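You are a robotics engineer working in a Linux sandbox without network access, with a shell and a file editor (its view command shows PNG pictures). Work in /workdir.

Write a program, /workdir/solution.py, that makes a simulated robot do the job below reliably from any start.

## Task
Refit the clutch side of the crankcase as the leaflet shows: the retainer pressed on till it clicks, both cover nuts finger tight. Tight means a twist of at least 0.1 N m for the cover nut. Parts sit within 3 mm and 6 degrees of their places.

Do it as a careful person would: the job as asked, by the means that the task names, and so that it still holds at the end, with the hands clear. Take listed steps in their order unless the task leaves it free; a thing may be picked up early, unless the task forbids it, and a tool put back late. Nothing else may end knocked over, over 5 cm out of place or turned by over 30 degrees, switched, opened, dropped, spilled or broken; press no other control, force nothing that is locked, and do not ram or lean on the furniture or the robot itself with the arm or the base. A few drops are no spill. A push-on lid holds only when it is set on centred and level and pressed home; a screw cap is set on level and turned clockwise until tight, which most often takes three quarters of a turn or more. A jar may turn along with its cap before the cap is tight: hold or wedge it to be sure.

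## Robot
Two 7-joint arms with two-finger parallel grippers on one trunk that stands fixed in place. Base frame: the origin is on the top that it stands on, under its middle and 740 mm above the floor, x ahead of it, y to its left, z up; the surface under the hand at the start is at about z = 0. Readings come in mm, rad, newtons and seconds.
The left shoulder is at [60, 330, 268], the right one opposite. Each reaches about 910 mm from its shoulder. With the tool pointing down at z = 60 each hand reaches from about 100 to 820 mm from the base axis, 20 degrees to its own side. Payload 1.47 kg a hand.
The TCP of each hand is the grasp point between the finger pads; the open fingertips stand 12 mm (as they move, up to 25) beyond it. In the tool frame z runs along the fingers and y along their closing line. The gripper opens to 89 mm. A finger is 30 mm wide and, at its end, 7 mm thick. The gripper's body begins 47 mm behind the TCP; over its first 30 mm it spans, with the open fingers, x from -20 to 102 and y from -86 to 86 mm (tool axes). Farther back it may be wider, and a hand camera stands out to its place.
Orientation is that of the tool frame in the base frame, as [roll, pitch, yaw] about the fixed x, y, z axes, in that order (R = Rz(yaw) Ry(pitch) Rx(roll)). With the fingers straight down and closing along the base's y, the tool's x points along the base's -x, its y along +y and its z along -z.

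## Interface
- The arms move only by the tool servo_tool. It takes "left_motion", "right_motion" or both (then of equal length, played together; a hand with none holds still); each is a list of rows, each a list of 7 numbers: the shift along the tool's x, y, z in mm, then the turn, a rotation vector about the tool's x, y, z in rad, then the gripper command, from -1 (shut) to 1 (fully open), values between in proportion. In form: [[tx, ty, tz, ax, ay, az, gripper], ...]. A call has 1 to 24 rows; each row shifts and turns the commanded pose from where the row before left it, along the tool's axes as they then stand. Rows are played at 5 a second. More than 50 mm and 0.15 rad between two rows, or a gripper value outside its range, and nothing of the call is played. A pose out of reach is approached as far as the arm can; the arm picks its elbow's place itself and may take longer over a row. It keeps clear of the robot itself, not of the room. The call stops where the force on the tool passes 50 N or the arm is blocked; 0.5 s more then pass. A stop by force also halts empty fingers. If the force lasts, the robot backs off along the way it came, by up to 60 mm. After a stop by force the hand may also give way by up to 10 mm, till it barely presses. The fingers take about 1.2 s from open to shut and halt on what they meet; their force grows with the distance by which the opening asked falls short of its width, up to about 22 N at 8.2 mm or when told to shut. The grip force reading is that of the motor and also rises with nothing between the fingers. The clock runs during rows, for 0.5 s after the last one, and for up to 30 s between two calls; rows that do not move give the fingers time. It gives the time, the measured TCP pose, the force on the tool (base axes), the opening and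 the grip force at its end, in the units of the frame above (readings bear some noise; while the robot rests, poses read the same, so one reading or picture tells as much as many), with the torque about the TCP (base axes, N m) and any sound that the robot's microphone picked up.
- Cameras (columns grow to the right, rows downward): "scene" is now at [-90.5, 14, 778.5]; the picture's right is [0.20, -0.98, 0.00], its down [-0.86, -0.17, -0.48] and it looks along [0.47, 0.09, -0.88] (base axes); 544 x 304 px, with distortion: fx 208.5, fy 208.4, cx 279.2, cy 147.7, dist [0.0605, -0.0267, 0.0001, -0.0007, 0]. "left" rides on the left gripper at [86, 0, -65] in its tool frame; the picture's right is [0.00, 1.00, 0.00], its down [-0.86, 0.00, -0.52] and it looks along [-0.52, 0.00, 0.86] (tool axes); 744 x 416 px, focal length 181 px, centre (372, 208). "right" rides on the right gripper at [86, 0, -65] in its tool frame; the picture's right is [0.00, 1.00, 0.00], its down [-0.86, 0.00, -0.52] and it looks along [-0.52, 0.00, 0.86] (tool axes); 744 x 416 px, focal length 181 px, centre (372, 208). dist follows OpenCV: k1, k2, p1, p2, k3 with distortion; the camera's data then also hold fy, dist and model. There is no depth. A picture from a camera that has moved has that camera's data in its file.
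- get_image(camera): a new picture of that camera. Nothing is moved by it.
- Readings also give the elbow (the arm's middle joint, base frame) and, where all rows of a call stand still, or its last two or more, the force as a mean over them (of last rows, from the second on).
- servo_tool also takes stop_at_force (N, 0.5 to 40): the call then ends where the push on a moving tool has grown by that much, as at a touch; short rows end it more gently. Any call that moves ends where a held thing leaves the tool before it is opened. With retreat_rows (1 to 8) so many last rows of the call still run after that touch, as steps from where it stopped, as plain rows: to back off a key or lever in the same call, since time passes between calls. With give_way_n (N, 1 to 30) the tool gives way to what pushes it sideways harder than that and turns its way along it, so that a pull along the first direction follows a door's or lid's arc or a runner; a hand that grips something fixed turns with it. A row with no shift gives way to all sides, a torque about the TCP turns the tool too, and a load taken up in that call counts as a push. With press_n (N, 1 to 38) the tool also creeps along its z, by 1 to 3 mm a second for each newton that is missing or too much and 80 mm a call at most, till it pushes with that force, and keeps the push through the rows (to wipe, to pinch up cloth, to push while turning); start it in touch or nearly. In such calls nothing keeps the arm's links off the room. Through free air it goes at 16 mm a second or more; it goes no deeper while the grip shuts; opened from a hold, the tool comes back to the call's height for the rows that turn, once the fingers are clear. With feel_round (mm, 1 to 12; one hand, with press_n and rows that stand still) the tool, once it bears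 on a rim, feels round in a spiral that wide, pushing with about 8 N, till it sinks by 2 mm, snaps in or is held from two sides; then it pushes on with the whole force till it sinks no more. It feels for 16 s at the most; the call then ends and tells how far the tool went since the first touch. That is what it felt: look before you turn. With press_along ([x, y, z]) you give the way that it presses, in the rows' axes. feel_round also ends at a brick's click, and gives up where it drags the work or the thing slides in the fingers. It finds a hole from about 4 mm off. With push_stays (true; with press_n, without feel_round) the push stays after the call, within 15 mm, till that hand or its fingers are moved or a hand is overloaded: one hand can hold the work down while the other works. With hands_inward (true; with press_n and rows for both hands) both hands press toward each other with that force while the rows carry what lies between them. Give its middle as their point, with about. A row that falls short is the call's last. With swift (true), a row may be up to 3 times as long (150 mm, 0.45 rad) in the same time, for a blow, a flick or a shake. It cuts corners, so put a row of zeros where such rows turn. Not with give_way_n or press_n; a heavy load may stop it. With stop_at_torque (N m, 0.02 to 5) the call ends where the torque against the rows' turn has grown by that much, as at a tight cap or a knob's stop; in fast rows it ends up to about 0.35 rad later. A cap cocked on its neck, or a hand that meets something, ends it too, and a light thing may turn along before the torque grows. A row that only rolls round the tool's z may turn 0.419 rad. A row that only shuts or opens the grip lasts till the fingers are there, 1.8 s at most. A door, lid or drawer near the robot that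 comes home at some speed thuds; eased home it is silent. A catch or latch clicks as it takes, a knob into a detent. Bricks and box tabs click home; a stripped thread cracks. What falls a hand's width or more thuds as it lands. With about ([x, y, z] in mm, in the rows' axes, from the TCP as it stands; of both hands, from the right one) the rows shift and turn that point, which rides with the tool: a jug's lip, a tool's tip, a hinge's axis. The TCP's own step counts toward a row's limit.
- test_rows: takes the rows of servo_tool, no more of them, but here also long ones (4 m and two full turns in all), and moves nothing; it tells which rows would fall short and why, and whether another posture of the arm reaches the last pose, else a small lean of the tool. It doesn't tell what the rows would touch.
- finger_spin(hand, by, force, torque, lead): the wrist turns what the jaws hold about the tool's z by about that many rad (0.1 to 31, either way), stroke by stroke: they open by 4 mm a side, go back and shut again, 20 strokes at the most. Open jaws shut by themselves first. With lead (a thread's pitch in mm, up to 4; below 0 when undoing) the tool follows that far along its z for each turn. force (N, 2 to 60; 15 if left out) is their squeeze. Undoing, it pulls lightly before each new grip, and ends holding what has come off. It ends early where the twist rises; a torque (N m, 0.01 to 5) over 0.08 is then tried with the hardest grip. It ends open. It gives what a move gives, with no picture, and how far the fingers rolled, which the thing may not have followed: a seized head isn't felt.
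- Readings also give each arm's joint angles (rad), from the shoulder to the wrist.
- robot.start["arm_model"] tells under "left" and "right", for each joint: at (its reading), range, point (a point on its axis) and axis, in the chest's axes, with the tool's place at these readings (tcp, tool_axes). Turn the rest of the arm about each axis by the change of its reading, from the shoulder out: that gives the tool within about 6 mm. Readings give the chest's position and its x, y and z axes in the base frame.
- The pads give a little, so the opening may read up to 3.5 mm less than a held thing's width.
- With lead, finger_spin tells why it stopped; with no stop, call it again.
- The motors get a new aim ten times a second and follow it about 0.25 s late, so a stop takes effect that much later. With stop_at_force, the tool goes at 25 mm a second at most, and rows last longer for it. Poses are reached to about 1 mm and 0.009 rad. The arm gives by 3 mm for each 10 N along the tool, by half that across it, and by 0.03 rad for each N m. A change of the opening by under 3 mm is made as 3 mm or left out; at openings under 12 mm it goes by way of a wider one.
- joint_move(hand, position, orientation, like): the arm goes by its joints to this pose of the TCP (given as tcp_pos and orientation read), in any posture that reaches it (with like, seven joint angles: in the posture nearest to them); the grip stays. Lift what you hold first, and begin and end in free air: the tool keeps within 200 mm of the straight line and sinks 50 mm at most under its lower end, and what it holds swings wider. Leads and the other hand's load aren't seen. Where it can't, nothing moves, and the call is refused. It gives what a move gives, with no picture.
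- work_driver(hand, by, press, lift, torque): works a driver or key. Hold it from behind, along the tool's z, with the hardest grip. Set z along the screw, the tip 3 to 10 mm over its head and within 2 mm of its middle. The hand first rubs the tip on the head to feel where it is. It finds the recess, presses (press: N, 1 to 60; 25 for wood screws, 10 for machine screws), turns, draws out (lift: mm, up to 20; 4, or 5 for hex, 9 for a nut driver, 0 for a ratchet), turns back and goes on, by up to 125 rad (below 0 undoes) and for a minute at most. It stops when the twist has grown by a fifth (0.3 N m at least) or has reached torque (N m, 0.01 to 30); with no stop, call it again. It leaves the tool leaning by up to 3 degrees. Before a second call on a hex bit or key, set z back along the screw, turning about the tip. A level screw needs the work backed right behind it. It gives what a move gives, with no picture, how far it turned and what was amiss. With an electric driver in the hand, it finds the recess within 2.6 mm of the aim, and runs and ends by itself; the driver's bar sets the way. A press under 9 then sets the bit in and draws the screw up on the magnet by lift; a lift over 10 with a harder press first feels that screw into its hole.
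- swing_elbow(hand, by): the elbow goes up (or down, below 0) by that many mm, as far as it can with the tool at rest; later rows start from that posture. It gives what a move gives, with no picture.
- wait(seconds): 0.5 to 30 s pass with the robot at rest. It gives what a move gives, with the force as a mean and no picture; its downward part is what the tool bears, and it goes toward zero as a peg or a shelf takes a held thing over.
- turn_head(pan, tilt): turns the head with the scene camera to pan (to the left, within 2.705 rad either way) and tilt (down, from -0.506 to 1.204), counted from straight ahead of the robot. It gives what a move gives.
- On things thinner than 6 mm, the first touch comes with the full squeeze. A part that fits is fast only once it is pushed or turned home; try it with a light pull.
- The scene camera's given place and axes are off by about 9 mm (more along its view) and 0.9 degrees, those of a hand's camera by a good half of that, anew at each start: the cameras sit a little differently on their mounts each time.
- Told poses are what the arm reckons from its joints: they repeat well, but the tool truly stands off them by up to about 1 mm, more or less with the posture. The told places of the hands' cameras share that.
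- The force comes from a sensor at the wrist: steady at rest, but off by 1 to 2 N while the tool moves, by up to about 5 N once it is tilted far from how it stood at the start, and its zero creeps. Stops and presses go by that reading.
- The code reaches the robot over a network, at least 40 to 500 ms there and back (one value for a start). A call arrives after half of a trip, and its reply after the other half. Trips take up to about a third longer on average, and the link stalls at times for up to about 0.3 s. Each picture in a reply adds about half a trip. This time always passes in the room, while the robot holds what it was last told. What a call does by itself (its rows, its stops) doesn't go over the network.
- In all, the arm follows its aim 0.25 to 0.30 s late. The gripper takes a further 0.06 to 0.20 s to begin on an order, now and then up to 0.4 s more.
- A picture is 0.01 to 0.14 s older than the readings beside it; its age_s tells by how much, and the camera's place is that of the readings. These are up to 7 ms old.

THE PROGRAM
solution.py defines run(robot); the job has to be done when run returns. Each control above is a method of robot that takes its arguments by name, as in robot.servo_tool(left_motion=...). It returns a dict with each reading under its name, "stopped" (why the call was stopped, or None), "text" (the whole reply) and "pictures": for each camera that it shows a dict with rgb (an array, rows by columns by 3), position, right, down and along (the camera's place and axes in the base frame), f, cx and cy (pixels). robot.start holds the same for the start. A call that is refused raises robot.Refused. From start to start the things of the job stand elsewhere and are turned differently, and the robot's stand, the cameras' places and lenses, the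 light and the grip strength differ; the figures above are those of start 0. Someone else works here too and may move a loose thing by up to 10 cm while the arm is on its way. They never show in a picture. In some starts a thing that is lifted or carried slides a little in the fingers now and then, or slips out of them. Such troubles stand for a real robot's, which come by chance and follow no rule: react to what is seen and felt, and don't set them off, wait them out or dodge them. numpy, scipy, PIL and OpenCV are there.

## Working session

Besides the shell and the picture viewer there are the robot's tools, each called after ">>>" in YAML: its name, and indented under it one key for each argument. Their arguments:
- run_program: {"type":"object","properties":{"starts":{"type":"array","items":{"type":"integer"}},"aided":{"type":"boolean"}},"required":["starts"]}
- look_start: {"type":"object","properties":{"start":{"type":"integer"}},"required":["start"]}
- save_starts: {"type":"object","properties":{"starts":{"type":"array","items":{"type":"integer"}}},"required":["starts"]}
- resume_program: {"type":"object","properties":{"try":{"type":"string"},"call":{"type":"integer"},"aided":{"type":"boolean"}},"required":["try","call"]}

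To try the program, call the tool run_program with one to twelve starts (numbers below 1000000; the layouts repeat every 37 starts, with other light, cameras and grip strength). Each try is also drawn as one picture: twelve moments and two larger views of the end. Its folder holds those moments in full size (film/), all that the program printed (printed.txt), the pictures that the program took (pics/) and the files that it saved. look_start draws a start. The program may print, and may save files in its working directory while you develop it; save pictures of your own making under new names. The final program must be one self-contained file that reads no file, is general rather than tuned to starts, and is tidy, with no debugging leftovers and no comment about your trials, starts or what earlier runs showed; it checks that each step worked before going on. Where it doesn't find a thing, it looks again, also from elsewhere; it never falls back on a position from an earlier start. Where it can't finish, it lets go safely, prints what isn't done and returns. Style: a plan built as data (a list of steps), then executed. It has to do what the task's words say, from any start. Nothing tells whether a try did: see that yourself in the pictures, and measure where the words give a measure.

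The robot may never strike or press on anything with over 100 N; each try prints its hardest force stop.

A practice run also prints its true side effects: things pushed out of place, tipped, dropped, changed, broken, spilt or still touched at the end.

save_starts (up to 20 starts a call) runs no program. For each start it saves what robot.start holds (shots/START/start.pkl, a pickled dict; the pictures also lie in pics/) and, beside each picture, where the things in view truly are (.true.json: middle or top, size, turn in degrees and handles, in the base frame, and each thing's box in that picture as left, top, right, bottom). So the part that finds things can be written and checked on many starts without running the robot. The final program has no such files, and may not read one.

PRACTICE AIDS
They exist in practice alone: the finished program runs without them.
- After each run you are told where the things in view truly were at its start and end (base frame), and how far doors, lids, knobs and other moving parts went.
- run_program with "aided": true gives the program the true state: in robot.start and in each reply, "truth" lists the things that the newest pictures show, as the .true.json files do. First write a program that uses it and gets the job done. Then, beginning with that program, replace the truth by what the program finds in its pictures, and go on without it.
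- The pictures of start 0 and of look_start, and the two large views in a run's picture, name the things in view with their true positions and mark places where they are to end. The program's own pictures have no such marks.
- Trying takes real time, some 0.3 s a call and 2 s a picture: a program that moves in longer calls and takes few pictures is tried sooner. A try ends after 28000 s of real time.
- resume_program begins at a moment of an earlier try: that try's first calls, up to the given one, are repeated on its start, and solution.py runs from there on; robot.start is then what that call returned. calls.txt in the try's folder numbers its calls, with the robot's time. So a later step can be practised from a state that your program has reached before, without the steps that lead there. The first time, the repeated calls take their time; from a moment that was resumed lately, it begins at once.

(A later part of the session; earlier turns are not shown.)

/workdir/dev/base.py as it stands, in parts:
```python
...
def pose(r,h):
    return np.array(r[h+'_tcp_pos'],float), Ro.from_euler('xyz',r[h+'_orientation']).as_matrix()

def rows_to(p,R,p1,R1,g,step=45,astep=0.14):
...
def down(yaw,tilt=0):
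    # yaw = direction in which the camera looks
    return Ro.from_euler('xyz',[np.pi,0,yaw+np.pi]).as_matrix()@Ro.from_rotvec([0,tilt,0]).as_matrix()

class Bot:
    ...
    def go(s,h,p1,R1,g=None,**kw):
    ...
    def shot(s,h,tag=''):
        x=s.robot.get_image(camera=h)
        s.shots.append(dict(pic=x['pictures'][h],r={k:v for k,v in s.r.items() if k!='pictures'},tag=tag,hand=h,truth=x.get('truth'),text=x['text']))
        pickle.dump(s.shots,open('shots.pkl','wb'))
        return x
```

```bash
cd /workdir; head -c 3800 runs/005_start0/printed.txt; cat > dev/mont.py <<'EOF'
import pickle,sys,cv2,numpy as np
def mont(ims,cols,name='tmp/a.png',s=1):
    ims=[cv2.resize(i,None,fx=s,fy=s,interpolation=cv2.INTER_CUBIC) if s!=1 else i for i in ims]
    h=max(i.shape[0] for i in ims);w=max(i.shape[1] for i in ims)
    ims=[np.pad(i,((0,h-i.shape[0]),(0,w-i.shape[1]),(0,0))) for i in ims]
    while len(ims)%cols: ims.append(np.zeros_like(ims[0]))
    cv2.imwrite('/workdir/'+name,np.vstack([np.hstack(ims[i:i+cols]) for i in range(0,len(ims),cols)])[...,::-1])
EOF
python3 -c "
import sys;sys.path.insert(0,'dev')
from mont import *
S=pickle.load(open('runs/005_start0/shots.pkl','rb'))
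mont([S[i]['pic']['rgb'][:290,200:550] for i in range(1,10)],3,s=1.6)
"
```

```text
right [ 200 -300  380] [200.7, -299.7, 381.0] [3.141, 0.0, 3.141] [0.5, 0.0, 0.0] 88.7 None 3.3
left [380 400 300] [380.0, 400.3, 300.3] [3.14, 0.002, 3.14] [0.0, 0.0, 0.2] 88.7 None 6.6
left [481. 305. 265.] [481.1, 304.9, 265.6] [-3.135, -0.002, -3.141] [-0.2, 0.1, 0.3] 88.7 None 8.9
taken 
left [441. 305. 150.] [441.7, 304.7, 149.3] [3.138, 0.0, 3.142] [-0.1, 0.2, 0.2] 88.7 None 11.4
left [423.6 269.  150. ] [423.7, 269.3, 149.7] [-3.141, -0.002, 2.236] [0.3, 0.1, 0.0] 88.7 None 13.8
left [384.5 260.2 150. ] [384.3, 259.3, 149.9] [-3.14, -0.002, 1.347] [-0.1, 0.1, 0.3] 88.7 None 16.3
left [433. 331. 150.] [433.5, 331.5, 149.7] [-3.14, 0.0, -2.541] [-0.1, 0.0, 0.1] 88.7 None 20.9
left [398.3 350.9 150. ] [417.2, 340.8, 150.9] [-3.14, 0.002, -2.138] [-0.2, 0.0, 0.4] 88.7 None 22.8
left [367.9 342.2 150. ] [415.9, 341.6, 150.7] [-3.14, -0.004, -2.13] [-0.2, -0.3, 0.2] 88.7 None 24.1
left [437.4 232.5  85. ] [415.9, 341.6, 150.7] [-3.14, -0.002, -2.13] [0.1, -0.4, 0.2] 88.7 None 25.5
left [323.4 261.1  85. ] [351.3, 285.9, 104.8] [3.142, -0.001, -2.452] [-0.1, -0.1, 0.4] 88.7 None 27.1
left [349.6 375.7  85. ] [365.3, 308.7, 98.8] [-3.119, 0.019, 3.004] [1.7, -3.3, 0.5] 88.7 stopped in row 8 (left hand): the force on the tool passed its limit at 76 N (the readings are from after the stop); the commanded pose is now the measured one 29.7
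left [380 400 250] [364.4, 308.6, 102.6] [-3.116, 0.0, 2.99] [-0.6, -1.5, -0.7] 88.7 stopped in row 2 (left hand): the force on the tool passed its limit at 50 N (the readings are from after the stop); the commanded pose is now the measured one 31.1
left [696. 531. 165.] [696.0, 529.9, 164.2] [-3.137, 0.0, 3.14] [-0.2, 0.0, 0.6] 88.7 None 34.4
left [696. 531.  65.] [695.5, 532.0, 65.4] [3.14, -0.003, -3.134] [0.0, -0.1, 0.0] 88.7 None 36.2
left [616. 531.  65.] [615.8, 530.9, 64.4] [3.14, 0.002, 3.138] [0.0, 0.1, 0.0] 88.7 None 37.9
left [616. 531. 165.] [616.2, 532.4, 165.3] [3.14, 0.003, 3.136] [0.0, -0.2, 0.2] 88.7 None 40.3
left [571.5 182.6 165. ] [572.7, 182.2, 165.7] [3.138, -0.004, 2.147] [0.1, 0.1, -0.3] 88.7 None 43.0
left [571.5 182.6  54. ] [571.4, 181.4, 54.6] [-3.138, 0.002, 2.145] [0.0, -0.2, 0.4] 88.7 None 44.6
left [528.2 250.   54. ] [528.5, 249.9, 53.5] [3.142, 0.007, 2.136] [-0.1, 0.0, 0.0] 88.7 None 46.1
left [528.2 250.  165. ] [528.9, 250.8, 165.2] [-3.138, -0.005, 2.138] [-0.2, 0.1, 0.2] 88.7 None 47.8
left [348.5 -31.4 165. ] [349.7, -32.8, 164.8] [3.14, 0.0, 2.147] [-0.2, 0.1, -0.2] 88.7 None 51.0
left [348.5 -31.4  80. ] [348.6, -31.0, 79.9] [-3.138, 0.0, 2.147] [-0.1, 0.4, 0.3] 88.7 None 52.5
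left [305.2  36.   80. ] [305.7, 35.9, 79.6] [-3.141, 0.007, 2.138] [-0.2, 0.1, -0.2] 88.7 None 54.0
left [305.2  36.  165. ] [304.8, 35.1, 165.5] [3.138, -0.003, 2.138] [-0.3, 0.0, -0.1] 88.7 None 55.5
left [226.5  78.6 165. ] [226.7, 78.8, 164.8] [3.14, 0.007, 2.146] [0.1, 0.6, -0.4] 88.7 None 57.0
left [226.5  78.6  69. ] [226.5, 79.0, 69.4] [-3.14, -0.01, 2.139] [-0.2, -0.6, 0.3] 88.7 None 58.8
left [183.2 146.   69. ] [183.4, 145.8, 68.3] [-3.14, 0.003, 2.14] [0.0, 0.2, -0.1] 88.7 None 61.4
left [183.2 146.  165. ] [182.2, 146.0, 166.2] [-3.14, 0.003, 2.14] [-0.4, -0.5, 0.5] 88.7 None 63.1
left [232.5 538.8 165. ] [188.6, 192.9, 165.5] [-3.14, 0.003, 2.479] [-0.2, 0.0, 0.0] 88.7 None 64.8
left [232.5 538.8  70. ] [188.7, 192.5, 165.7] [-3.14, 0.002, 2.477] [-0.2, 0.1, 0.1] 88.7 None 66.1
left [250.6 460.8  70. ] [188.3, 193.6, 164.6] [-3.14, 0.002, 2.485] [0.1, -0.1, 0.2] 88.7 None 67.4
left [250.6 460.8 165. ] [188.3, 193.5, 164.7] [-3.14, 0.002, 2.485] [-0.1, -0.1, 0.2] 88.7 None 68.6
left [259.5 480.8 165. ] [188.3, 193.5, 164.7] [-3.14, 0.002, 2.485] [0.2, -0.2, 0.3] 88.7 None 69.9
left [259.5 480.8  57. ] [188.3, 193.5, 164.7] [-3.14, 0.002, 2.485] [0.0, -0.1, 0.1] 88.7 Non
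```

View /workdir/tmp/a.png

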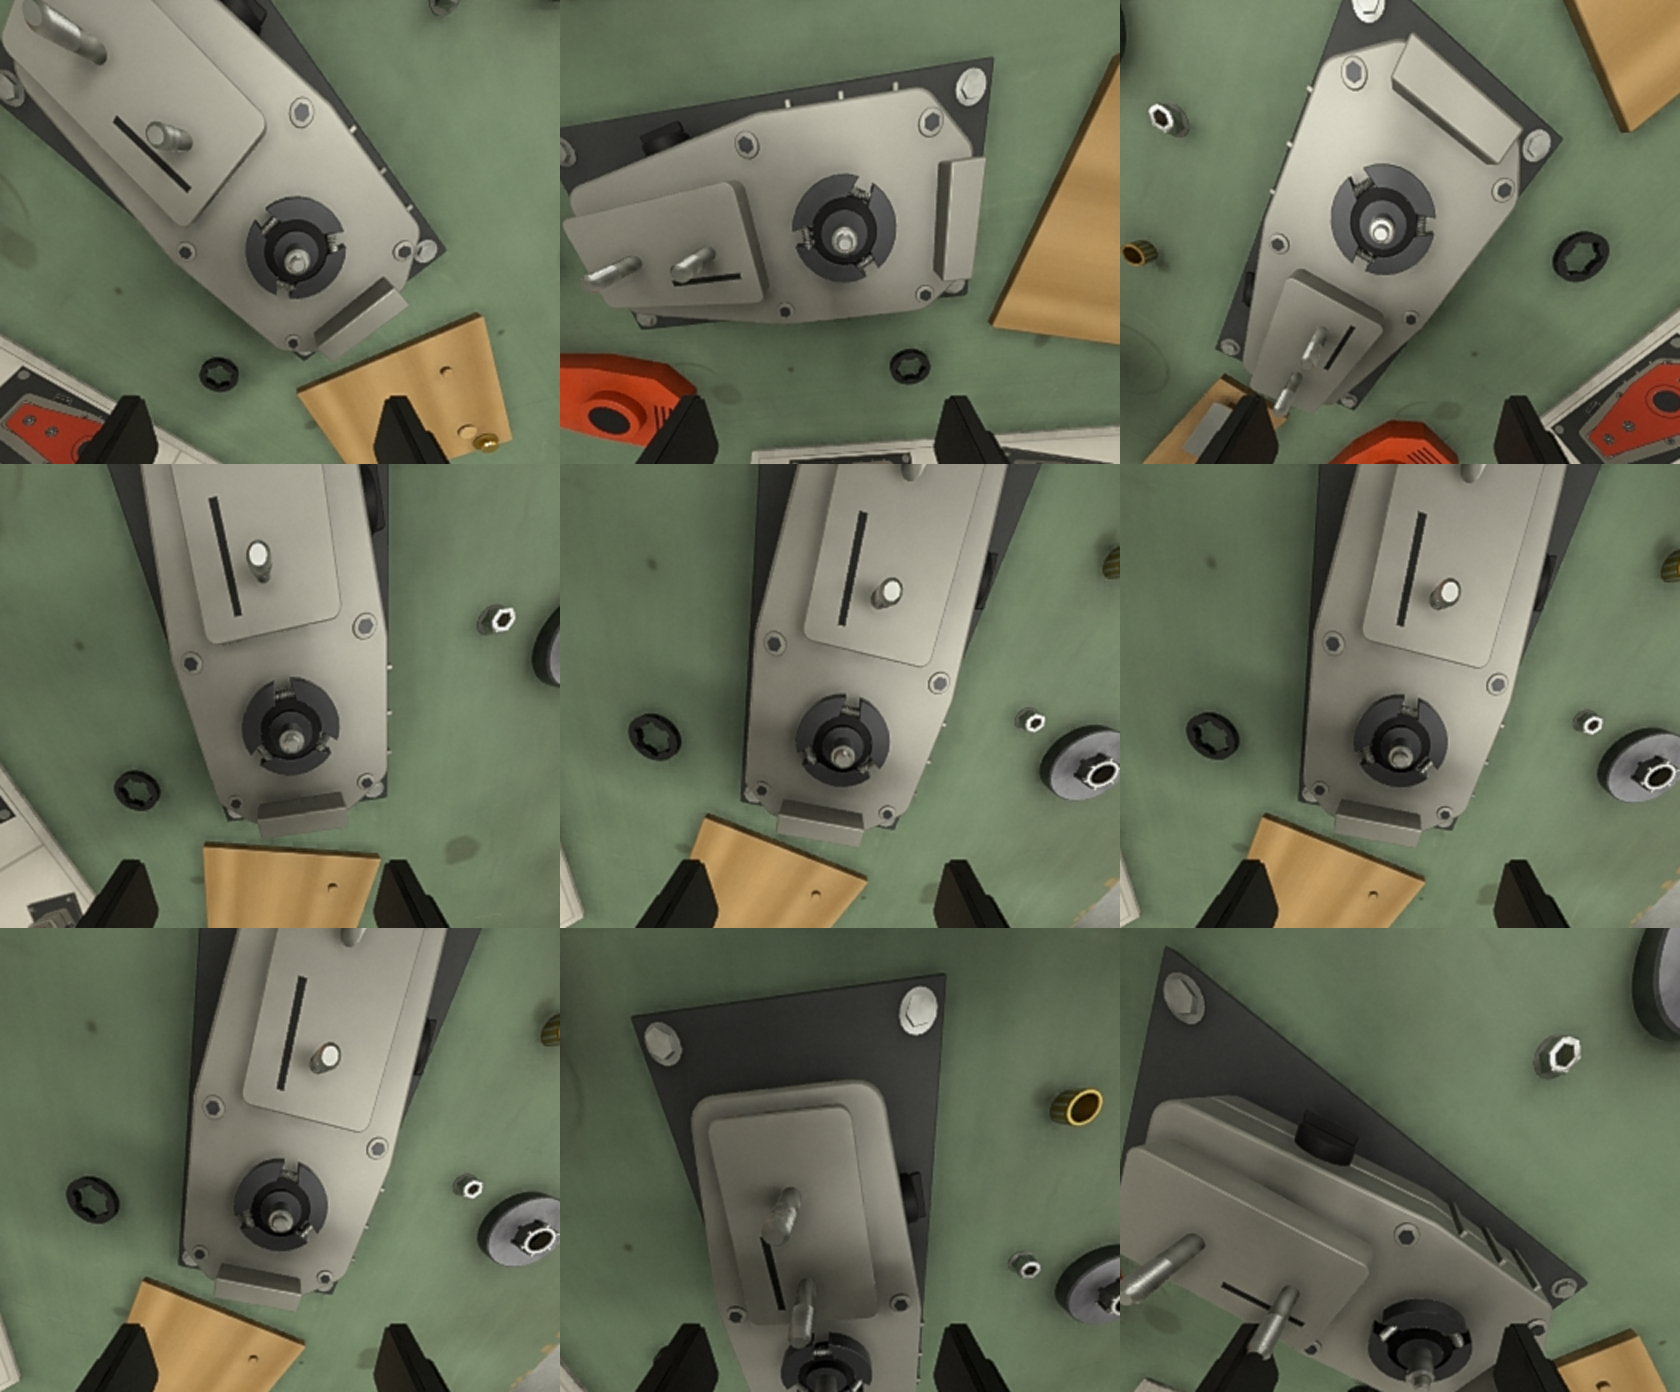

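```bash
cd /workdir; python3 -c "
import sys;sys.path.insert(0,'dev')
from mont import *
S=pickle.load(open('runs/005_start0/shots.pkl','rb'))
for i,s in enumerate(S[:30]): print(i,s['tag'],s['r']['left_tcp_pos'],s['r']['left_orientation'][2],s['r']['left_joint angles'])
print(S[5]['r']['text']);print(S[27]['r']['text'][-900:])
def proj(pic,P):
    d=np.array(P)-pic['position'];z=d@pic['along'];return pic['cx']+pic['f']*(d@pic['right'])/z,pic['cy']+pic['f']*(d@pic['down'])/z
ims=[]
for i,P,w in [(11,(610,531,15),40),(12,(610,531,15),40),(15,(525,255,4),50),(16,(525,255,4),50),(19,(302,41,18),200),(20,(302,41,18),200),(23,(180,151,23),110),(24,(180,151,23),110)]:
    u,v=proj(S[i]['pic'],P);im=cv2.getRectSubPix(S[i]['pic']['rgb'],(2*w,2*w),(u,v));ims.append(cv2.resize(im,(400,400),interpolation=cv2.INTER_CUBIC))
mont(ims,4)
"
```

```text
0 case [481.1, 304.9, 265.6] -3.141 [-0.84, -0.271, 0.813, 2.121, 0.215, 1.22, 3.019]
1 case [441.7, 304.7, 149.3] 3.142 [-0.831, -0.283, 0.883, 2.47, 0.279, 0.874, 2.991]
2 case [423.7, 269.3, 149.7] 2.236 [-0.597, -0.309, 0.749, 2.515, 0.272, 0.876, 2.187]
3 case [384.3, 259.3, 149.9] 1.347 [-0.353, -0.422, 0.564, 2.632, 0.281, 0.895, 1.339]
4 case [433.5, 331.5, 149.7] -2.541 [-1.407, -0.838, 1.267, 2.44, 0.869, 1.194, 3.06]
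5 case [417.2, 340.8, 150.9] -2.138 [-1.92, -2.023, 0.984, 2.409, 1.468, 2.286, 3.058]
6 case [415.9, 341.6, 150.7] -2.13 [-1.92, -2.019, 0.986, 2.412, 1.466, 2.286, 3.061]
7 case side [415.9, 341.6, 150.7] -2.13 [-1.92, -2.019, 0.986, 2.41, 1.464, 2.286, 3.061]
8 case side [351.3, 285.9, 104.8] -2.452 [-1.421, -2.016, 1.187, 2.669, 1.445, 2.14, 2.934]
9 case side [365.3, 308.7, 98.8] 3.004 [-1.395, -1.66, 1.276, 2.669, 1.375, 1.792, 2.075]
10 push-on retainer [696.0, 529.9, 164.2] 3.14 [-2.857, -1.351, 1.48, 1.033, 1.429, 1.763, 2.368]
11 push-on retainer [695.5, 532.0, 65.4] -3.134 [-2.8, -1.503, 1.541, 1.154, 1.517, 1.627, 2.335]
12 push-on retainer [615.8, 530.9, 64.4] 3.138 [-2.559, -1.492, 1.534, 1.606, 1.491, 1.604, 2.112]
13 push-on retainer [616.2, 532.4, 165.3] 3.136 [-2.599, -1.37, 1.396, 1.513, 1.381, 1.751, 2.133]
14 rim sprocket [572.7, 182.2, 165.7] 2.147 [-1.805, -1.426, 1.316, 1.775, 1.368, 1.785, 1.669]
15 rim sprocket [571.4, 181.4, 54.6] 2.145 [-1.763, -1.559, 1.496, 1.871, 1.539, 1.641, 1.651]
16 rim sprocket [528.5, 249.9, 53.5] 2.136 [-1.721, -1.566, 1.491, 2.103, 1.532, 1.639, 1.454]
17 rim sprocket [528.9, 250.8, 165.2] 2.138 [-1.765, -1.442, 1.272, 2.0, 1.318, 1.785, 1.468]
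18 sprocket cover [349.7, -32.8, 164.8] 2.147 [-0.908, -1.084, 1.419, 2.075, 1.072, 1.459, 2.297]
19 sprocket cover [348.6, -31.0, 79.9] 2.147 [-0.941, -1.091, 1.625, 2.159, 1.19, 1.272, 2.26]
20 sprocket cover [305.7, 35.9, 79.6] 2.138 [-0.702, -1.065, 1.503, 2.447, 1.19, 1.227, 2.176]
21 sprocket cover [304.8, 35.1, 165.5] 2.138 [-0.642, -1.049, 1.26, 2.361, 0.986, 1.401, 2.243]
22 steel side plate [226.7, 78.8, 164.8] 2.146 [-0.3, -1.218, 1.068, 2.62, 0.974, 1.491, 2.299]
23 steel side plate [226.5, 79.0, 69.4] 2.139 [-0.344, -1.185, 1.395, 2.709, 1.239, 1.3, 2.241]
24 steel side plate [183.4, 145.8, 68.3] 2.14 [0.525, -0.7, 0.641, 3.07, 0.599, 0.754, 2.724]
25 steel side plate [182.2, 146.0, 166.2] 2.14 [0.478, -1.005, 0.485, 2.902, 0.436, 1.216, 2.733]
26 clutch drum [188.6, 192.9, 165.5] 2.479 [0.361, -1.19, 0.428, 2.978, 0.41, 1.339, 2.909]
27 clutch drum [188.7, 192.5, 165.7] 2.477 [0.363, -1.189, 0.429, 2.976, 0.41, 1.337, 2.909]
28 clutch drum [188.3, 193.6, 164.6] 2.485 [0.361, -1.194, 0.431, 2.981, 0.412, 1.339, 2.915]
29 clutch drum [188.3, 193.5, 164.7] 2.485 [0.361, -1.194, 0.431, 2.981, 0.412, 1.339, 2.915]
time: 22.8
left_tcp_pos: [417.2, 340.8, 150.9]
left_orientation: [-3.14, 0.002, -2.138]
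left_wrist_force: [-0.2, 0.0, 0.4]
left_torque: [0.0, -0.04, -0.01]
left_gripper_width: 88.7
left_finger_force: 0.1
left_joint angles: [-1.92, -2.023, 0.984, 2.409, 1.468, 2.286, 3.058]
left_elbow: [194.8, 85.0, 165.9]
left hand out of reach, approached as far as the arm can: row 4 (row 4: joint 2, 7 at its end (1 is at the shoulder); short by 4.0 mm and 0.105 rad)
right_tcp_pos: [200.7, -299.8, 381.0]
right_orientation: [3.141, 0.0, 3.141]
right_wrist_force: [0.4, 0.1, 0.1]
right_torque: [-0.01, 0.06, -0.01]
right_gripper_width: 88.7
right_finger_force: 0.0
right_joint angles: [0.627, -1.114, -0.143, 2.347, -0.134, 1.901, -2.623]
right_elbow: [-130.1, -477.1, 444.1]
left joints allow a turn about the tool's z of: [6.283, 0.0]
chest position: [-0.1, -0.1, 268.0]
chest axes: [[1.0, 0.0, 0.0], [0.0, 1.0, 0.0], [0.0, 0.0, 1.0]]
head pan, tilt: [0.199, 1.075]
77]
left_wrist_force: [-0.2, 0.1, 0.1]
left_torque: [-0.02, -0.03, 0.0]
left_gripper_width: 88.7
left_finger_force: 0.0
left_joint angles: [0.363, -1.189, 0.429, 2.976, 0.41, 1.337, 2.909]
left_elbow: [-185.0, 400.0, 422.3]
left hand out of reach, approached as far as the arm can: row 1 (row 1: the arm would meet the robot's body; short by 20.0 mm and 0.14 rad)
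right_tcp_pos: [200.7, -299.5, 380.9]
right_orientation: [3.141, 0.0, 3.141]
right_wrist_force: [0.1, 0.3, 0.7]
right_torque: [-0.05, 0.03, -0.01]
right_gripper_width: 88.7
right_finger_force: 0.0
right_joint angles: [0.627, -1.114, -0.141, 2.347, -0.134, 1.901, -2.621]
right_elbow: [-130.1, -477.1, 444.1]
left joints allow a turn about the tool's z of: [6.283, 0.0]
chest position: [-0.1, -0.1, 268.0]
chest axes: [[1.0, 0.0, 0.0], [0.0, 1.0, 0.0], [0.0, 0.0, 1.0]]
head pan, tilt: [0.199, 1.075]
stops so far: 2, the hardest at 76 N
```

View /workdir/tmp/a.png

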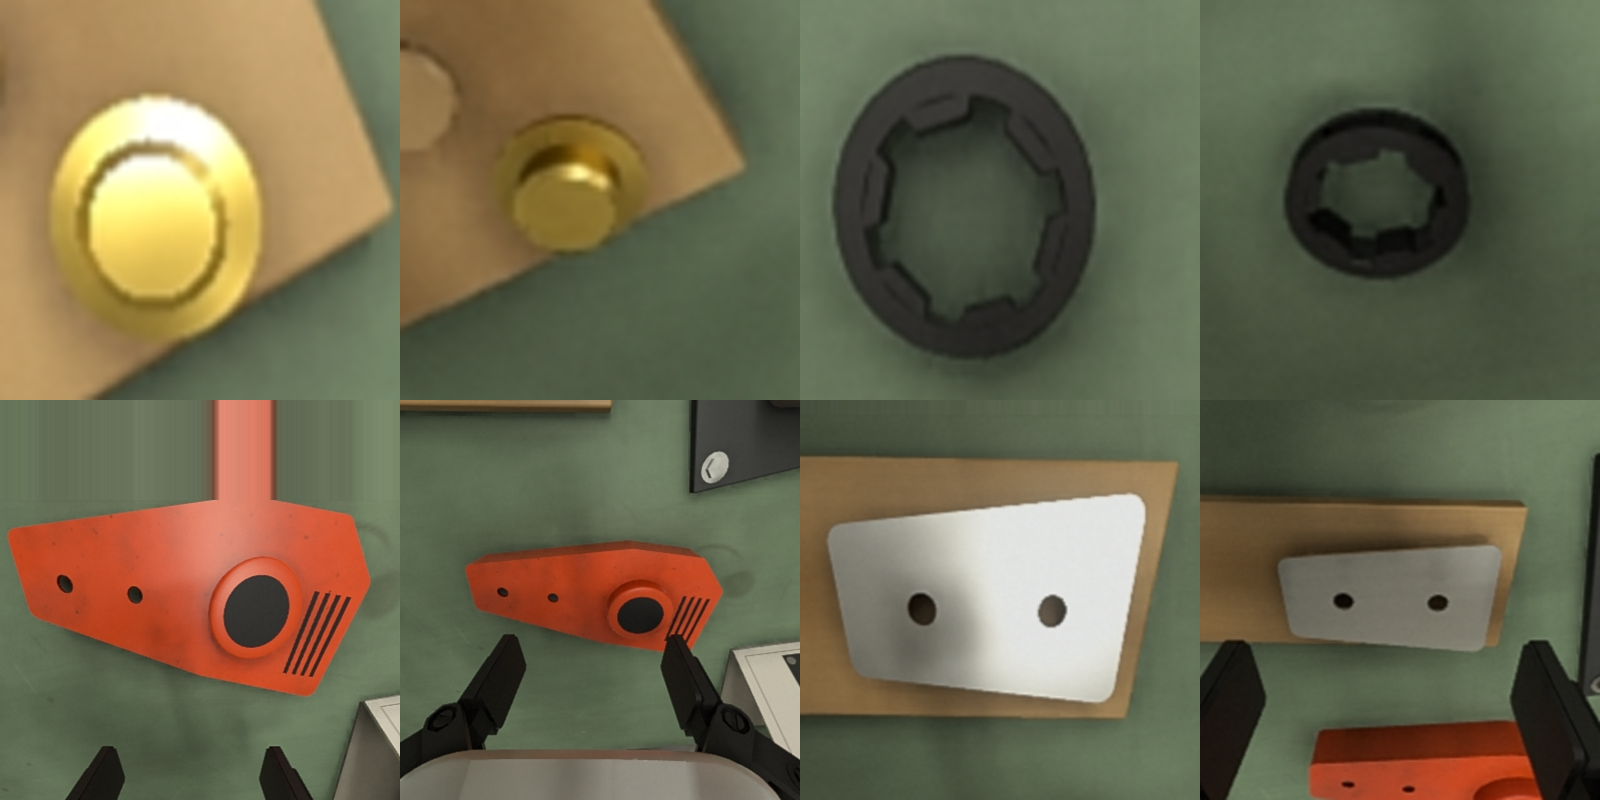

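```bash
cd /workdir; cat >> dev/base.py <<'EOF'

class Kin:
    def __init__(s,start,h):
        m=start['arm_model'][h]
        A=np.array(start['chest axes']).T; o=np.array(start['chest position'])
        s.at=np.array(m['at']); s.range=np.array(m['range'])
        s.pt=np.array(m['point'])@A.T+o; s.ax=np.array(m['axis'])@A.T; s.ax/=np.linalg.norm(s.ax,axis=1)[:,None]
        s.tcp=A@np.array(m['tcp'])+o; s.R=A@Ro.from_matrix(np.array(m['tool_axes']).T).as_matrix()
    def fk(s,q):
        R=np.eye(3);t=np.zeros(3);P=[];A=[]
        for i in range(7):
            P.append(R@s.pt[i]+t);A.append(R@s.ax[i])
            Q=Ro.from_rotvec(s.ax[i]*(q[i]-s.at[i])).as_matrix()
            t=t+R@(s.pt[i]-Q@s.pt[i]);R=R@Q
        return R@s.tcp+t,R@s.R,np.array(P),np.array(A)
    def ik(s,p,R,q0,bias=None,n=80):
        q=np.array(q0,float); bias=q.copy() if bias is None else np.array(bias,float)
        for it in range(n):
            p1,R1,P,A=s.fk(q)
            e=np.r_[(p-p1)/300,Ro.from_matrix(R@R1.T).as_rotvec()]
            J=np.vstack([np.cross(A,p1-P).T/300,A.T])
            Ji=J.T@np.linalg.inv(J@J.T+1e-3*np.eye(6))
            d=Ji@e+(0.3*(np.eye(7)-np.linalg.pinv(J)@J)@(bias-q) if it<n-15 else 0)
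            q=np.clip(q+d*min(1,.3/max(1e-9,abs(d).max())),s.range[:,0]+.03,s.range[:,1]-.03)
        return q,np.linalg.norm(e)*300
EOF
python3 -c "
import sys;sys.path.insert(0,'dev')
from base import *
np.set_printoptions(precision=2,suppress=True)
d=pickle.load(open('shots/0/start.pkl','rb'))
S=pickle.load(open('runs/005_start0/shots.pkl','rb'))
K=Kin(d,'left')
for s in S[:26:2]:
    p,R=pose(s['r'],'left');c=s['pic']
    p1,R1,_,_=K.fk(s['r']['left_joint angles'])
    C=np.array([c['right'],c['down'],c['along']]).T
    print(p1-p,Ro.from_matrix(R.T@R1).as_rotvec()*1e3,R.T@(c['position']-p),Ro.from_matrix(R.T@C).as_euler('xyz')*1e3, R1.T@(c['position']-p),Ro.from_matrix(R1.T@C).as_euler('xyz')*1e3)
for h in ['left','right']:
    K=Kin(d,h);print(K.fk(np.zeros(7)))
"
cat > solution.py <<'EOF'
import sys; sys.path.insert(0,'/workdir/dev')
from base import *
def run(robot):
    b=Bot(robot)
    K=Kin(robot.start,'left')
    b.go('right',[330,-150,380],down(0))
    p=np.array([400,400,300.]);R=down(np.pi)
    q,e=K.ik(p,R,[-.2,0,0,1.5,0,1.5,0])
    b.r=robot.joint_move(hand='left',position=list(p),orientation=list(Ro.from_matrix(R).as_euler('xyz')),like=list(q))
    print(q,b.r['text'])
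    for r in [210,190,170,150,125]:
      for yaw in [np.pi,np.pi/2,-np.pi/2]:
        p0,R0=pose(b.r,'left')
        p1=np.array([60+r,330,20.]);R1=down(yaw)
        rows=rows_to(p0,R0,p1,R1,1,step=2000,astep=10)
        x=robot.test_rows(left_motion=rows)
        print(r,round(yaw,2),x['text'],[k for k in x])
EOF
```

```text
[-0.24  0.04 -0.33] [-0.43  0.76  1.94] [ 86.53   0.53 -64.53] [-542.14    0.28 1573.1 ] [ 86.58   0.39 -64.47] [-542.9    -0.15 1571.16]
[-0.16  0.09  0.03] [-0.26 -0.64 -0.25] [ 87.03   0.01 -64.93] [-543.29   -0.51 1570.1 ] [ 86.99   0.05 -64.98] [-542.65   -0.77 1570.35]
[-0.1   0.48  0.09] [-0.11 -0.71 -1.79] [ 86.5    0.85 -64.9 ] [-541.48    0.   1573.42] [ 86.45   1.01 -64.96] [-540.77   -0.11 1575.21]
[ 0.03 -0.02  0.21] [ 1.46 -2.81  0.7 ] [ 86.26   0.46 -64.56] [-544.54    0.79 1572.  ] [ 86.08   0.31 -64.8 ] [-541.73    2.25 1571.3 ]
[ 0.01 -0.2   0.04] [-0.94  1.13 -0.41] [ 85.92   0.39 -65.21] [-540.94    2.22 1571.01] [ 85.99   0.49 -65.12] [-542.07    1.27 1571.42]
[-0.53  0.53  0.68] [-0.03  0.17  0.31] [ 86.9    0.86 -65.3 ] [-542.31   -0.08 1571.55] [ 86.91   0.84 -65.29] [-542.48   -0.11 1571.24]
[-0.41  0.03 -0.25] [ 1.1   1.36 -0.31] [ 87.07   0.39 -64.37] [-544.52    0.23 1573.32] [ 87.16   0.35 -64.26] [-545.88    1.33 1573.63]
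[-0.08  0.87 -0.33] [ 0.61  0.66 -1.75] [ 86.66   0.68 -64.15] [-549.18   -5.18 1575.8 ] [ 86.7    0.79 -64.1 ] [-549.83   -4.57 1577.55]
[ 0.11  0.59 -0.6 ] [ 0.73  0.93 -1.79] [ 87.14   0.22 -64.81] [-540.5    -1.83 1570.13] [ 87.2    0.33 -64.73] [-541.44   -1.1  1571.92]
[0.56 0.2  0.2 ] [-1.42 -0.6  -1.37] [ 86.75  -0.53 -64.7 ] [-545.53   -2.22 1573.34] [ 86.72  -0.32 -64.75] [-544.94   -3.65 1574.71]
[-0.53 -0.78  0.05] [0.29 0.55 2.3 ] [ 86.76  -0.33 -65.01] [-539.99   -1.3  1572.1 ] [ 86.79  -0.55 -64.96] [-540.55   -1.01 1569.8 ]
[-0.24 -0.19  0.18] [ 0.53 -0.08 -0.31] [ 86.39  -0.2  -65.11] [-540.08   -1.92 1572.72] [ 86.38  -0.21 -65.11] [-540.     -1.39 1573.03]
[-0.06 -0.16  0.05] [-0.61 -2.26 -0.11] [ 86.8    0.12 -64.66] [-540.46   -2.2  1571.83] [ 86.66   0.17 -64.86] [-538.21   -2.82 1571.93]
(array([ -41.05,  329.88, 1150.28]), array([[-1.,  0., -0.],
       [-0., -1.,  0.],
       [-0.,  0.,  1.]]), array([[  59.83,  329.91,  268.  ],
       [  59.83,  329.91,  268.  ],
       [  59.8 ,  329.9 ,  561.08],
       [ 112.33,  329.9 ,  561.05],
       [  34.9 ,  329.95,  903.58],
       [  34.9 ,  329.95,  903.58],
       [ -41.09,  329.89, 1000.48]]), array([[ 0.,  0., -1.],
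       [-0.,  1.,  0.],
       [-0., -0., -1.],
       [-0.,  1., -0.],
       [-0., -0., -1.],
       [-0.,  1., -0.],
       [ 0., -0., -1.]]))
(array([ -41.29, -330.19, 1150.32]), array([[-1.,  0., -0.],
       [-0., -1.,  0.],
       [-0.,  0.,  1.]]), array([[  59.97, -330.09,  268.  ],
       [  59.97, -330.09,  268.  ],
       [  59.91, -330.11,  561.07],
       [ 112.47, -330.09,  561.  ],
       [  34.84, -330.12,  903.45],
       [  34.84, -330.12,  903.45],
       [ -41.21, -330.15, 1000.52]]), array([[ 0.,  0.,  1.],
       [-0.,  1.,  0.],
       [-0., -0.,  1.],
       [-0.,  1., -0.],
       [-0.,  0.,  1.],
       [-0.,  1., -0.],
       [-0.,  0.,  1.]]))
```

>>> run_program:
  starts: [0]

```text
start 0: the program ran to its end; ended at 8 s after 17 calls; force stops 0; side effects: none; picture: runs/006_start0/film.png
truly, at the start (base frame, mm): needle bearing middle [210.0, 331.0, 7.0], turned -91.0 degrees; clutch drum middle [252.0, 455.0, 13.0], turned -125.0 degrees; rim sprocket middle [525.0, 255.0, 4.0], turned 107.0 degrees; steel side plate middle [180.0, 151.0, 23.0], turned -148.0 degrees; sprocket cover middle [302.0, 41.0, 18.0], turned -155.0 degrees; push-on retainer middle [610.0, 531.0, 15.0], turned 158.0 degrees; cover nut middle [279.0, 397.0, 6.0], turned -136.0 degrees; cover nut middle [132.0, -93.0, 6.0], turned 39.0 degrees; clutch leaflet middle [688.0, 139.0, 133.0], turned -135.0 degrees
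truly, at the end (base frame, mm): needle bearing middle [210.0, 331.0, 7.0], turned -91.0 degrees; clutch drum middle [252.0, 455.0, 13.0], turned -125.0 degrees; rim sprocket middle [525.0, 255.0, 4.0], turned 107.0 degrees; steel side plate middle [180.0, 151.0, 23.0], turned -148.0 degrees; sprocket cover middle [302.0, 41.0, 18.0], turned -155.0 degrees; push-on retainer middle [610.0, 531.0, 15.0], turned 158.0 degrees; cover nut middle [279.0, 397.0, 6.0], turned -136.0 degrees; cover nut middle [132.0, -93.0, 6.0], turned 39.0 degrees; square parts board middle [576.0, 444.0, 8.0], turned -150.0 degrees; clutch leaflet middle [688.0, 139.0, 133.0], turned -135.0 degrees
 left hand would fall short: row 1 (row 1: joint 4 at its end (1 is at the shoulder); short by 12.0 mm and 0.0 rad; another posture of the arm reaches the last pose) ['stopped', 'text', 'left hand would fall short', 'pictures']
170 1.57 left hand would fall short: row 1 (row 1: the arm would meet the robot's body; short by 19.0 mm and 0.087 rad; no clear posture reaches the last pose from here; it does with the tool turned by [-0.192, 0.192, 0.0] rad about the base axes) ['stopped', 'text', 'left hand would fall short', 'pictures']
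170 -1.57 left hand would fall short: row 1 (row 1: the arm would meet the robot's body; short by 19.0 mm and 0.087 rad; no clear posture reaches the last pose from here; it does with the tool turned by [0.0, 0.262, 0.0] rad about the base axes) ['stopped', 'text', 'left hand would fall short', 'pictures']
150 3.14 left hand would fall short: row 1 (row 1: the arm would meet the robot's body; short by 42.0 mm and 0.0 rad; another posture of the arm reaches the last pose) ['stopped', 'text', 'left hand would fall short', 'pictures']
150 1.57 left hand would fall short: row 1 (row 1: joint 4 at its end (1 is at the shoulder); short by 41.0 mm and 0.175 rad; no clear posture reaches the last pose from here; it does with the tool turned by [0.0, 0.262, 0.0] rad about the base axes) ['stopped', 'text', 'left hand would fall short', 'pictures']
150 -1.57 left hand would fall short: row 1 (row 1: joint 4 at its end (1 is at the shoulder); short by 41.0 mm and 0.175 rad; no clear posture reaches the last pose from here; it does with the tool turned by [0.0, 0.262, 0.0] rad about the base axes) ['stopped', 'text', 'left hand would fall short', 'pictures']
125 3.14 left hand would fall short: row 1 (row 1: joint 4 at its end (1 is at the shoulder); short by 62.0 mm and 0.0 rad; no clear posture reaches the last pose from here; it does with the tool turned by [-0.192, 0.192, 0.0] rad about the base axes) ['stopped', 'text', 'left hand would fall short', 'pictures']
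125 1.57 left hand would fall short: row 1 (row 1: joint 2, 4 at its end (1 is at the shoulder); short by 60.0 mm and 0.244 rad; no clear posture reaches the last pose from here) ['stopped', 'text', 'left hand would fall short', 'pictures']
125 -1.57 left hand would fall short: row 1 (row 1: joint 2, 4 at its end (1 is at the shoulder); short by 60.0 mm and 0.244 rad; no clear posture reaches the last pose from here) ['stopped', 'text', 'left hand would fall short', 'pictures']
```

```bash
cd /workdir; head -c 3000 runs/006_start0/printed.txt | cut -c1-330 | grep -v ^right; python3 -c "
import json,numpy as np
for s in range(37):
    th={}
    for c in ['scene','right','left']:
        for t in json.load(open(f'/workdir/shots/{s}/pics/000_{c}.true.json'))['things']:
            if 'leaflet' not in t['name'] and 'board' not in t['name']: th[t['name'],tuple(t['centre'])]=t
    o=[]
    for t in th.values():
        c=np.array(t['centre'][:2]);l=np.linalg.norm(c-[60,330]);r=np.linalg.norm(c-[60,-330])
        if s==26:l,r=r,l
        if l<215 or l>700: o.append('%s L%d R%d'%(t['name'].split()[-1],l,r))
    print(s,len(th),o)
"
```

```text
[-0.16610893 -0.44850362 -0.03024998  2.26455521 -0.01351462  1.32539933
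 -0.19022691] time: 5.0
left_tcp_pos: [399.8, 399.7, 300.3]
left_orientation: [-3.136, 0.0, -0.003]
left_wrist_force: [0.2, 0.1, 0.0]
left_torque: [-0.01, 0.03, 0.01]
left_gripper_width: 88.7
left_finger_force: 0.1
left_joint angles: [-0.164, -0.452, -0.03, 2.265, -0.017, 1.326, -0.19]
left_elbow: [-20.2, 318.2, 555.1]
chest position: [-0.1, -0.1, 268.0]
chest axes: [[1.0, 0.0, 0.0], [0.0, 1.0, 0.0], [0.0, 0.0, 1.0]]
head pan, tilt: [0.199, 1.075]
210 3.14 every row is in reach ['stopped', 'text', 'every row is in reach', 'pictures']
210 1.57 every row is in reach ['stopped', 'text', 'every row is in reach', 'pictures']
210 -1.57 every row is in reach ['stopped', 'text', 'every row is in reach', 'pictures']
190 3.14 every row is in reach ['stopped', 'text', 'every row is in reach', 'pictures']
190 1.57 every row is in reach ['stopped', 'text', 'every row is in reach', 'pictures']
190 -1.57 every row is in reach ['stopped', 'text', 'every row is in reach', 'pictures']
170 3.14 left hand would fall short: row 1 (row 1: joint 4 at its end (1 is at the shoulder); short by 12.0 mm and 0.0 rad; another posture of the arm reaches the last pose) ['stopped', 'text', 'left hand would fall short', 'pictures']
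170 1.57 left hand would fall short: row 1 (row 1: the arm would meet the robot's body; short by 19.0 mm and 0.087 rad; no clear posture reaches the last pose from here; it does with the tool turned by [-0.192, 0.192, 0.0] rad about the base axes) ['stopped', 'text', 'left hand would fall short', 'pictures']
170 -1.57 left hand would fall short: row 1 (row 1: the arm would meet the robot's body; short by 19.0 mm and 0.087 rad; no clear posture reaches the last pose from here; it does with the tool turned by [0.0, 0.262, 0.0] rad about the base axes) ['stopped', 'text', 'left hand would fall short', 'pictures']
150 3.14 left hand would fall short: row 1 (row 1: the arm would meet the robot's body; short by 42.0 mm and 0.0 rad; another posture of the arm reaches the last pose) ['stopped', 'text', 'left hand would fall short', 'pictures']
150 1.57 left hand would fall short: row 1 (row 1: joint 4 at its end (1 is at the shoulder); short by 41.0 mm and 0.175 rad; no clear posture reaches the last pose from here; it does with the tool turned by [0.0, 0.262, 0.0] rad about the base axes) ['stopped', 'text', 'left hand would fall short', 'pictures']
150 -1.57 left hand would fall short: row 1 (row 1: joint 4 at its end (1 is at the shoulder); short by 41.0 mm and 0.175 rad; no clear posture r
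0 8 ['bearing L150 R677']
1 8 ['drum L786 R1181', 'sprocket L719 R1234']
2 8 ['plate L202 R504', 'nut L146 R656']
3 8 ['nut L193 R472']
4 7 ['plate L146 R534']
5 7 ['retainer L704 R1020']
6 8 ['plate L143 R640', 'nut L149 R511']
7 8 []
8 7 ['plate L190 R511']
9 8 ['retainer L751 R1143', 'nut L129 R646']
10 7 ['nut L154 R654']
11 8 ['nut L134 R582']
12 8 ['plate L161 R578', 'retainer L719 R1091', 'nut L176 R725']
13 8 ['plate L134 R606']
14 8 ['sprocket L720 R1053', 'plate L184 R679']
15 8 ['plate L162 R535', 'nut L169 R656']
16 8 ['plate L184 R624']
17 8 ['sprocket L701 R1078', 'plate L124 R611']
18 8 ['bearing L747 R1100', 'drum L811 R1202']
19 7 ['drum L731 R1135', 'nut L201 R807']
20 8 ['sprocket L196 R831', 'plate L177 R490']
21 8 []
22 8 ['nut L167 R677']
23 8 ['drum L785 R1143', 'retainer L715 R1062']
24 8 []
25 8 ['nut L153 R630', 'nut L183 R759']
26 8 ['drum L849 R1311', 'cover L193 R612', 'retainer L749 R1171', 'nut L149 R692']
27 8 ['plate L160 R667']
28 8 ['plate L157 R607']
29 6 []
30 8 ['plate L159 R645']
31 7 ['plate L146 R638']
32 8 ['nut L201 R553']
33 8 ['nut L150 R620']
34 7 ['retainer L125 R631']
35 7 ['bearing L788 R1076', 'plate L210 R562']
36 7 ['nut L160 R645']
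```

```bash
cd /workdir; cat >> dev/base.py <<'EOF'

MOUNT_P=np.array([86.5,0,-64.9]); MOUNT_R=Ro.from_euler('xyz',[-.542,0,np.pi/2]).as_matrix()
def campose(c):
    return np.array(c['position'],float),Ro.from_matrix(np.array([c['right'],c['down'],c['along']]).T).as_matrix()
def tool_from_pic(c):
    p,C=campose(c);R=C@MOUNT_R.T
    return p-R@MOUNT_P,R
class Bot2(Bot):
    def __init__(s,robot):
        super().__init__(robot); s.cmd={h:pose(s.r,h) for h in ['left','right']}; s.K={h:Kin(s.r,h) for h in s.cmd}
    def jm(s,h,p,R):
        base=np.array([60,330 if h=='left' else -330]); az=np.arctan2(p[1]-base[1],p[0]-base[0]); sg=-1 if h=='left' else 1
        yaw=np.arctan2(R[1,0],R[0,0]); j7=-sg*((yaw-az+np.pi)%(2*np.pi)-np.pi)
        q,e=s.K[h].ik(np.array(p,float),R,[sg*az,0,0,1.8,0,1.3,j7])
        s.r=s.robot.joint_move(hand=h,position=list(map(float,p)),orientation=list(Ro.from_matrix(R).as_euler('xyz')),like=list(q))
        s.cmd[h]=pose(s.r,h)
    def go(s,h,p1,R1,g=None,settle=2,quiet=False,**kw):
        if g is None: g=s.g[h]
        s.g[h]=g
        p,R=s.cmd[h]; p1=np.array(p1,float)
        rows=rows_to(p,R,p1,R1,g,step=kw.pop('step',45))+[[0,0,0,0,0,0,g]]*settle
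        s.cmd[h]=(p1,R1)
        while rows:
            s.r=s.robot.servo_tool(**{h+'_motion':rows[:24]},**kw); rows=rows[24:]
            if s.r['stopped'] or 'out of reach' in s.r['text']:
                s.cmd[h]=pose(s.r,h); print([l for l in s.r['text'].split('\n') if 'reach' in l or 'stop' in l]); break
        r=s.r; pm,Rm=pose(r,h)
        if not quiet: print(h,np.round(p1,1),np.round(pm-p1,1),np.round(Ro.from_matrix(Rm@R1.T).as_rotvec()*1e3),r[h+'_wrist_force'],r[h+'_gripper_width'],np.round(r[h+'_joint angles'],1),r['time'])
EOF
cat > solution.py <<'EOF'
import sys; sys.path.insert(0,'/workdir/dev')
from base import *
np.set_printoptions(precision=2,suppress=True,linewidth=200)
def run(robot):
    b=Bot2(robot)
    b.go('right',[330,-150,380],down(0))
    b.jm('left',np.array([400,400,300.]),down(np.pi))
    def view(c,yaw,back,h,tag,tilt=0,n=1):
        R=down(yaw,tilt); cam=np.array([c[0]-back*np.cos(yaw),c[1]-back*np.sin(yaw),h])
        b.go('left',cam-R@np.array([86,0,-65]),R)
        for i in range(n):
            x=b.shot('left',tag); p,Rt=tool_from_pic(x['pictures']['left'])
            print('    cam',p-b.cmd['left'][0],Ro.from_matrix(Rt@b.cmd['left'][1].T).as_rotvec()*1e3)
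            if n>1:
                b.r=robot.wait(seconds=.5); p,Rt=pose(b.r,'left');print('    read',p-b.cmd['left'][0],Ro.from_matrix(Rt@b.cmd['left'][1].T).as_rotvec()*1e3)
        return x
    c=(395,305)
    view(c,np.pi,0,400,'case',n=3)
    view(c,np.pi,0,300,'case',n=3)
    for yaw in [2.4,1.6,.8]:
        view(c,yaw,50,230,'case')
    for yaw in [1.6,2.4,3.14,3.9,4.7,5.4]:
        view(c,yaw,190,200,'case side') if yaw<5 else view(c,yaw,50,230,'case')
    for yaw in [4.7,3.9,3.14]:
        view(c,yaw,50,230,'case')
    view((440,345),3.9,30,190,'shaft');view((440,345),2.4,30,190,'shaft');view((440,345),2.4,130,170,'shaft',tilt=.3);
    view((440,345),2.4,130,250,'shaft');view((440,345),3.9,130,250,'shaft');view((440,345),3.9,130,150,'shaft',tilt=.4);view((440,345),3.9,130,250,'shaft')
    T={}
    for t in robot.start['truth']: T.setdefault(t['name'],t)
    for n in ['clutch drum','cover nut','needle bearing']:
        t=T[n]; top=t['foot_top_z'][1]
        yaw={'clutch drum':4.0,'cover nut':4.2,'needle bearing':4.2}[n]
        bk=60 if n=='clutch drum' else 80 if n=='cover nut' else 130
        view(t['centre'],yaw,bk,230,n)
        view(t['centre'],yaw,bk,140,n)
        view(t['centre'],yaw,bk+40,120,n)
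        view(t['centre'],yaw,bk+40,230,n)
EOF
```

```text
(no output)
```

>>> run_program:
  starts: [0]
  aided: true

```text
start 0: the program ran to its end; ended at 93 s after 78 calls; force stops 0; side effects: none; picture: runs/007_start0/film.png
truly, at the start (base frame, mm): needle bearing middle [210.0, 331.0, 7.0], turned -91.0 degrees; clutch drum middle [252.0, 455.0, 13.0], turned -125.0 degrees; rim sprocket middle [525.0, 255.0, 4.0], turned 107.0 degrees; steel side plate middle [180.0, 151.0, 23.0], turned -148.0 degrees; sprocket cover middle [302.0, 41.0, 18.0], turned -155.0 degrees; push-on retainer middle [610.0, 531.0, 15.0], turned 158.0 degrees; cover nut middle [279.0, 397.0, 6.0], turned -136.0 degrees; cover nut middle [132.0, -93.0, 6.0], turned 39.0 degrees; clutch leaflet middle [688.0, 139.0, 133.0], turned -135.0 degrees
truly, at the end (base frame, mm): needle bearing middle [210.0, 331.0, 7.0], turned -91.0 degrees; clutch drum middle [252.0, 455.0, 13.0], turned -125.0 degrees; rim sprocket middle [525.0, 255.0, 4.0], turned 107.0 degrees; steel side plate middle [180.0, 151.0, 23.0], turned -148.0 degrees; sprocket cover middle [302.0, 41.0, 18.0], turned -155.0 degrees; push-on retainer middle [610.0, 531.0, 15.0], turned 158.0 degrees; cover nut middle [279.0, 397.0, 6.0], turned -136.0 degrees; cover nut middle [132.0, -93.0, 6.0], turned 39.0 degrees; narrow parts board middle [142.0, 128.0, 11.0], turned -148.0 degrees; square parts board middle [576.0, 444.0, 8.0], turned -150.0 degrees
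eft [471.9 375.3 185. ] [ 0.1  0.3 -0.1] [-4. -4.  4.] [0.0, 0.0, -0.1] 88.7 [ 0.3 -0.1 -0.4  2.3 -0.1  1.   0.7] 64.4
    cam [-0.77  0.45 -0.1 ] [-4.54 -1.11  1.62]
left [495.2 397.3  56.6] [ 0.1 -0.1  0.1] [-3. -2.  1.] [-0.5, -0.6, -0.1] 88.7 [ 0.4  0.1 -0.6  2.6 -0.9  0.2  1.4] 66.5
    cam [-0.88  0.27  0.02] [-3.85 -0.44  0.37]
left [471.9 375.3 185. ] [-0.   0.1  0. ] [-5.  0.  1.] [-0.2, 0.2, 0.2] 88.7 [ 0.3 -0.1 -0.4  2.3 -0.1  1.   0.7] 68.7
    cam [-0.57  0.53  0.33] [-5.15  1.95 -0.19]
left [235.  435.3 165. ] [-0.  -0.5 -0.7] [-3.  0.  4.] [-0.1, 0.2, 0.4] 88.7 [-0.1 -1.1 -0.4  2.9 -0.4  1.3  0.7] 71.3
    cam [-0.66 -0.15 -0.82] [-3.61  2.54  2.27]
left [235.  435.3  75. ] [ 0.8 -0.5 -0.6] [-3.  0.  4.] [0.0, -0.2, 0.2] 88.7 [-0.2 -0.8 -0.6  3.1 -0.6  0.8  0.7] 73.2
    cam [-0.38 -0.33 -0.62] [-3.3   2.81  2.27]
left [261.2 465.6  55. ] [ 0.1 -0.7  0.1] [-3.  0.  4.] [-0.2, -0.1, 0.4] 88.7 [-0.1 -0.5 -0.7  3.  -0.6  0.6  0.6] 74.9
    cam [-0.8  -0.24  0.1 ] [-3.67  2.79  2.56]
left [261.2 465.6 165. ] [-0.1 -0.9  0.1] [-3.  0.  4.] [0.1, -0.1, 0.1] 88.7 [-0.1 -0.9 -0.5  2.8 -0.4  1.1  0.6] 77.0
    cam [-0.92 -0.44  0.11] [-3.97  2.67  2.26]
left [276.1 391.8 165. ] [-0.1 -0.9 -0.2] [0. 1. 1.] [0.0, 0.0, 0.4] 88.7 [-0.  -0.9 -0.3  2.9 -0.2  1.1  1. ] 78.9
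    cam [-0.75 -0.42 -0.17] [-1.05  1.18 -0.15]
left [276.1 391.8  75. ] [-0.2 -0.2 -0. ] [0. 1. 1.] [0.1, 0.0, 0.3] 88.7 [-0.  -0.7 -0.4  3.1 -0.3  0.7  1. ] 80.8
    cam [-0.87  0.1  -0.19] [-0.66  1.37 -0.18]
left [295.7 426.6  55. ] [ 0.2 -0.1 -0.1] [0. 1. 1.] [-0.2, 0.2, 0.2] 88.7 [-0.  -0.4 -0.5  3.  -0.3  0.5  0.9] 82.5
    cam [-0.41  0.06 -0.1 ] [-0.35  1.82 -0.23]
left [295.7 426.6 165. ] [ 0.2 -0.7  0. ] [ 2. -0.  1.] [0.1, -0.2, 0.2] 88.7 [-0.  -0.8 -0.4  2.8 -0.3  1.1  0.9] 84.6
    cam [-0.61 -0.46  0.03] [-0.85  1.5  -0.51]
left [231.6 369.3 165. ] [ 0.7 -0.1  0.2] [0. 1. 1.] [0.2, 0.1, 0.1] 88.7 [-0.  -1.2 -0.2  3.  -0.2  1.3  1. ] 86.5
    cam [-0.21  0.1   0.25] [-1.11  1.67 -0.35]
left [231.6 369.3  75. ] [ 0.9 -0.3  0.5] [0. 1. 1.] [-0.2, 0.2, 0.1] 88.7 [ 0.4 -1.3 -1.   3.2 -1.   1.3  1.5] 88.8
    cam [ 0.22 -0.05  0.59] [-1.41  1.95  0.38]
left [251.2 404.2  55. ] [ 0.9 -0.4 -0.3] [-1.  1.  1.] [0.2, 0.0, 0.2] 88.7 [ 0.4 -1.1 -1.2  3.1 -1.1  1.1  1.4] 90.5
    cam [0.18 0.06 0.14] [-1.87  2.32  0.3 ]
left [251.2 404.2 165. ] [-0.3 -0.  -0.1] [-1. -1.  1.] [-0.1, 0.1, 0.2] 88.7 [ 0.5 -1.3 -0.7  2.9 -0.7  1.5  1.4] 92.7
    cam [-0.69  0.03  0.07] [-2.61  1.63  0.  ]
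```

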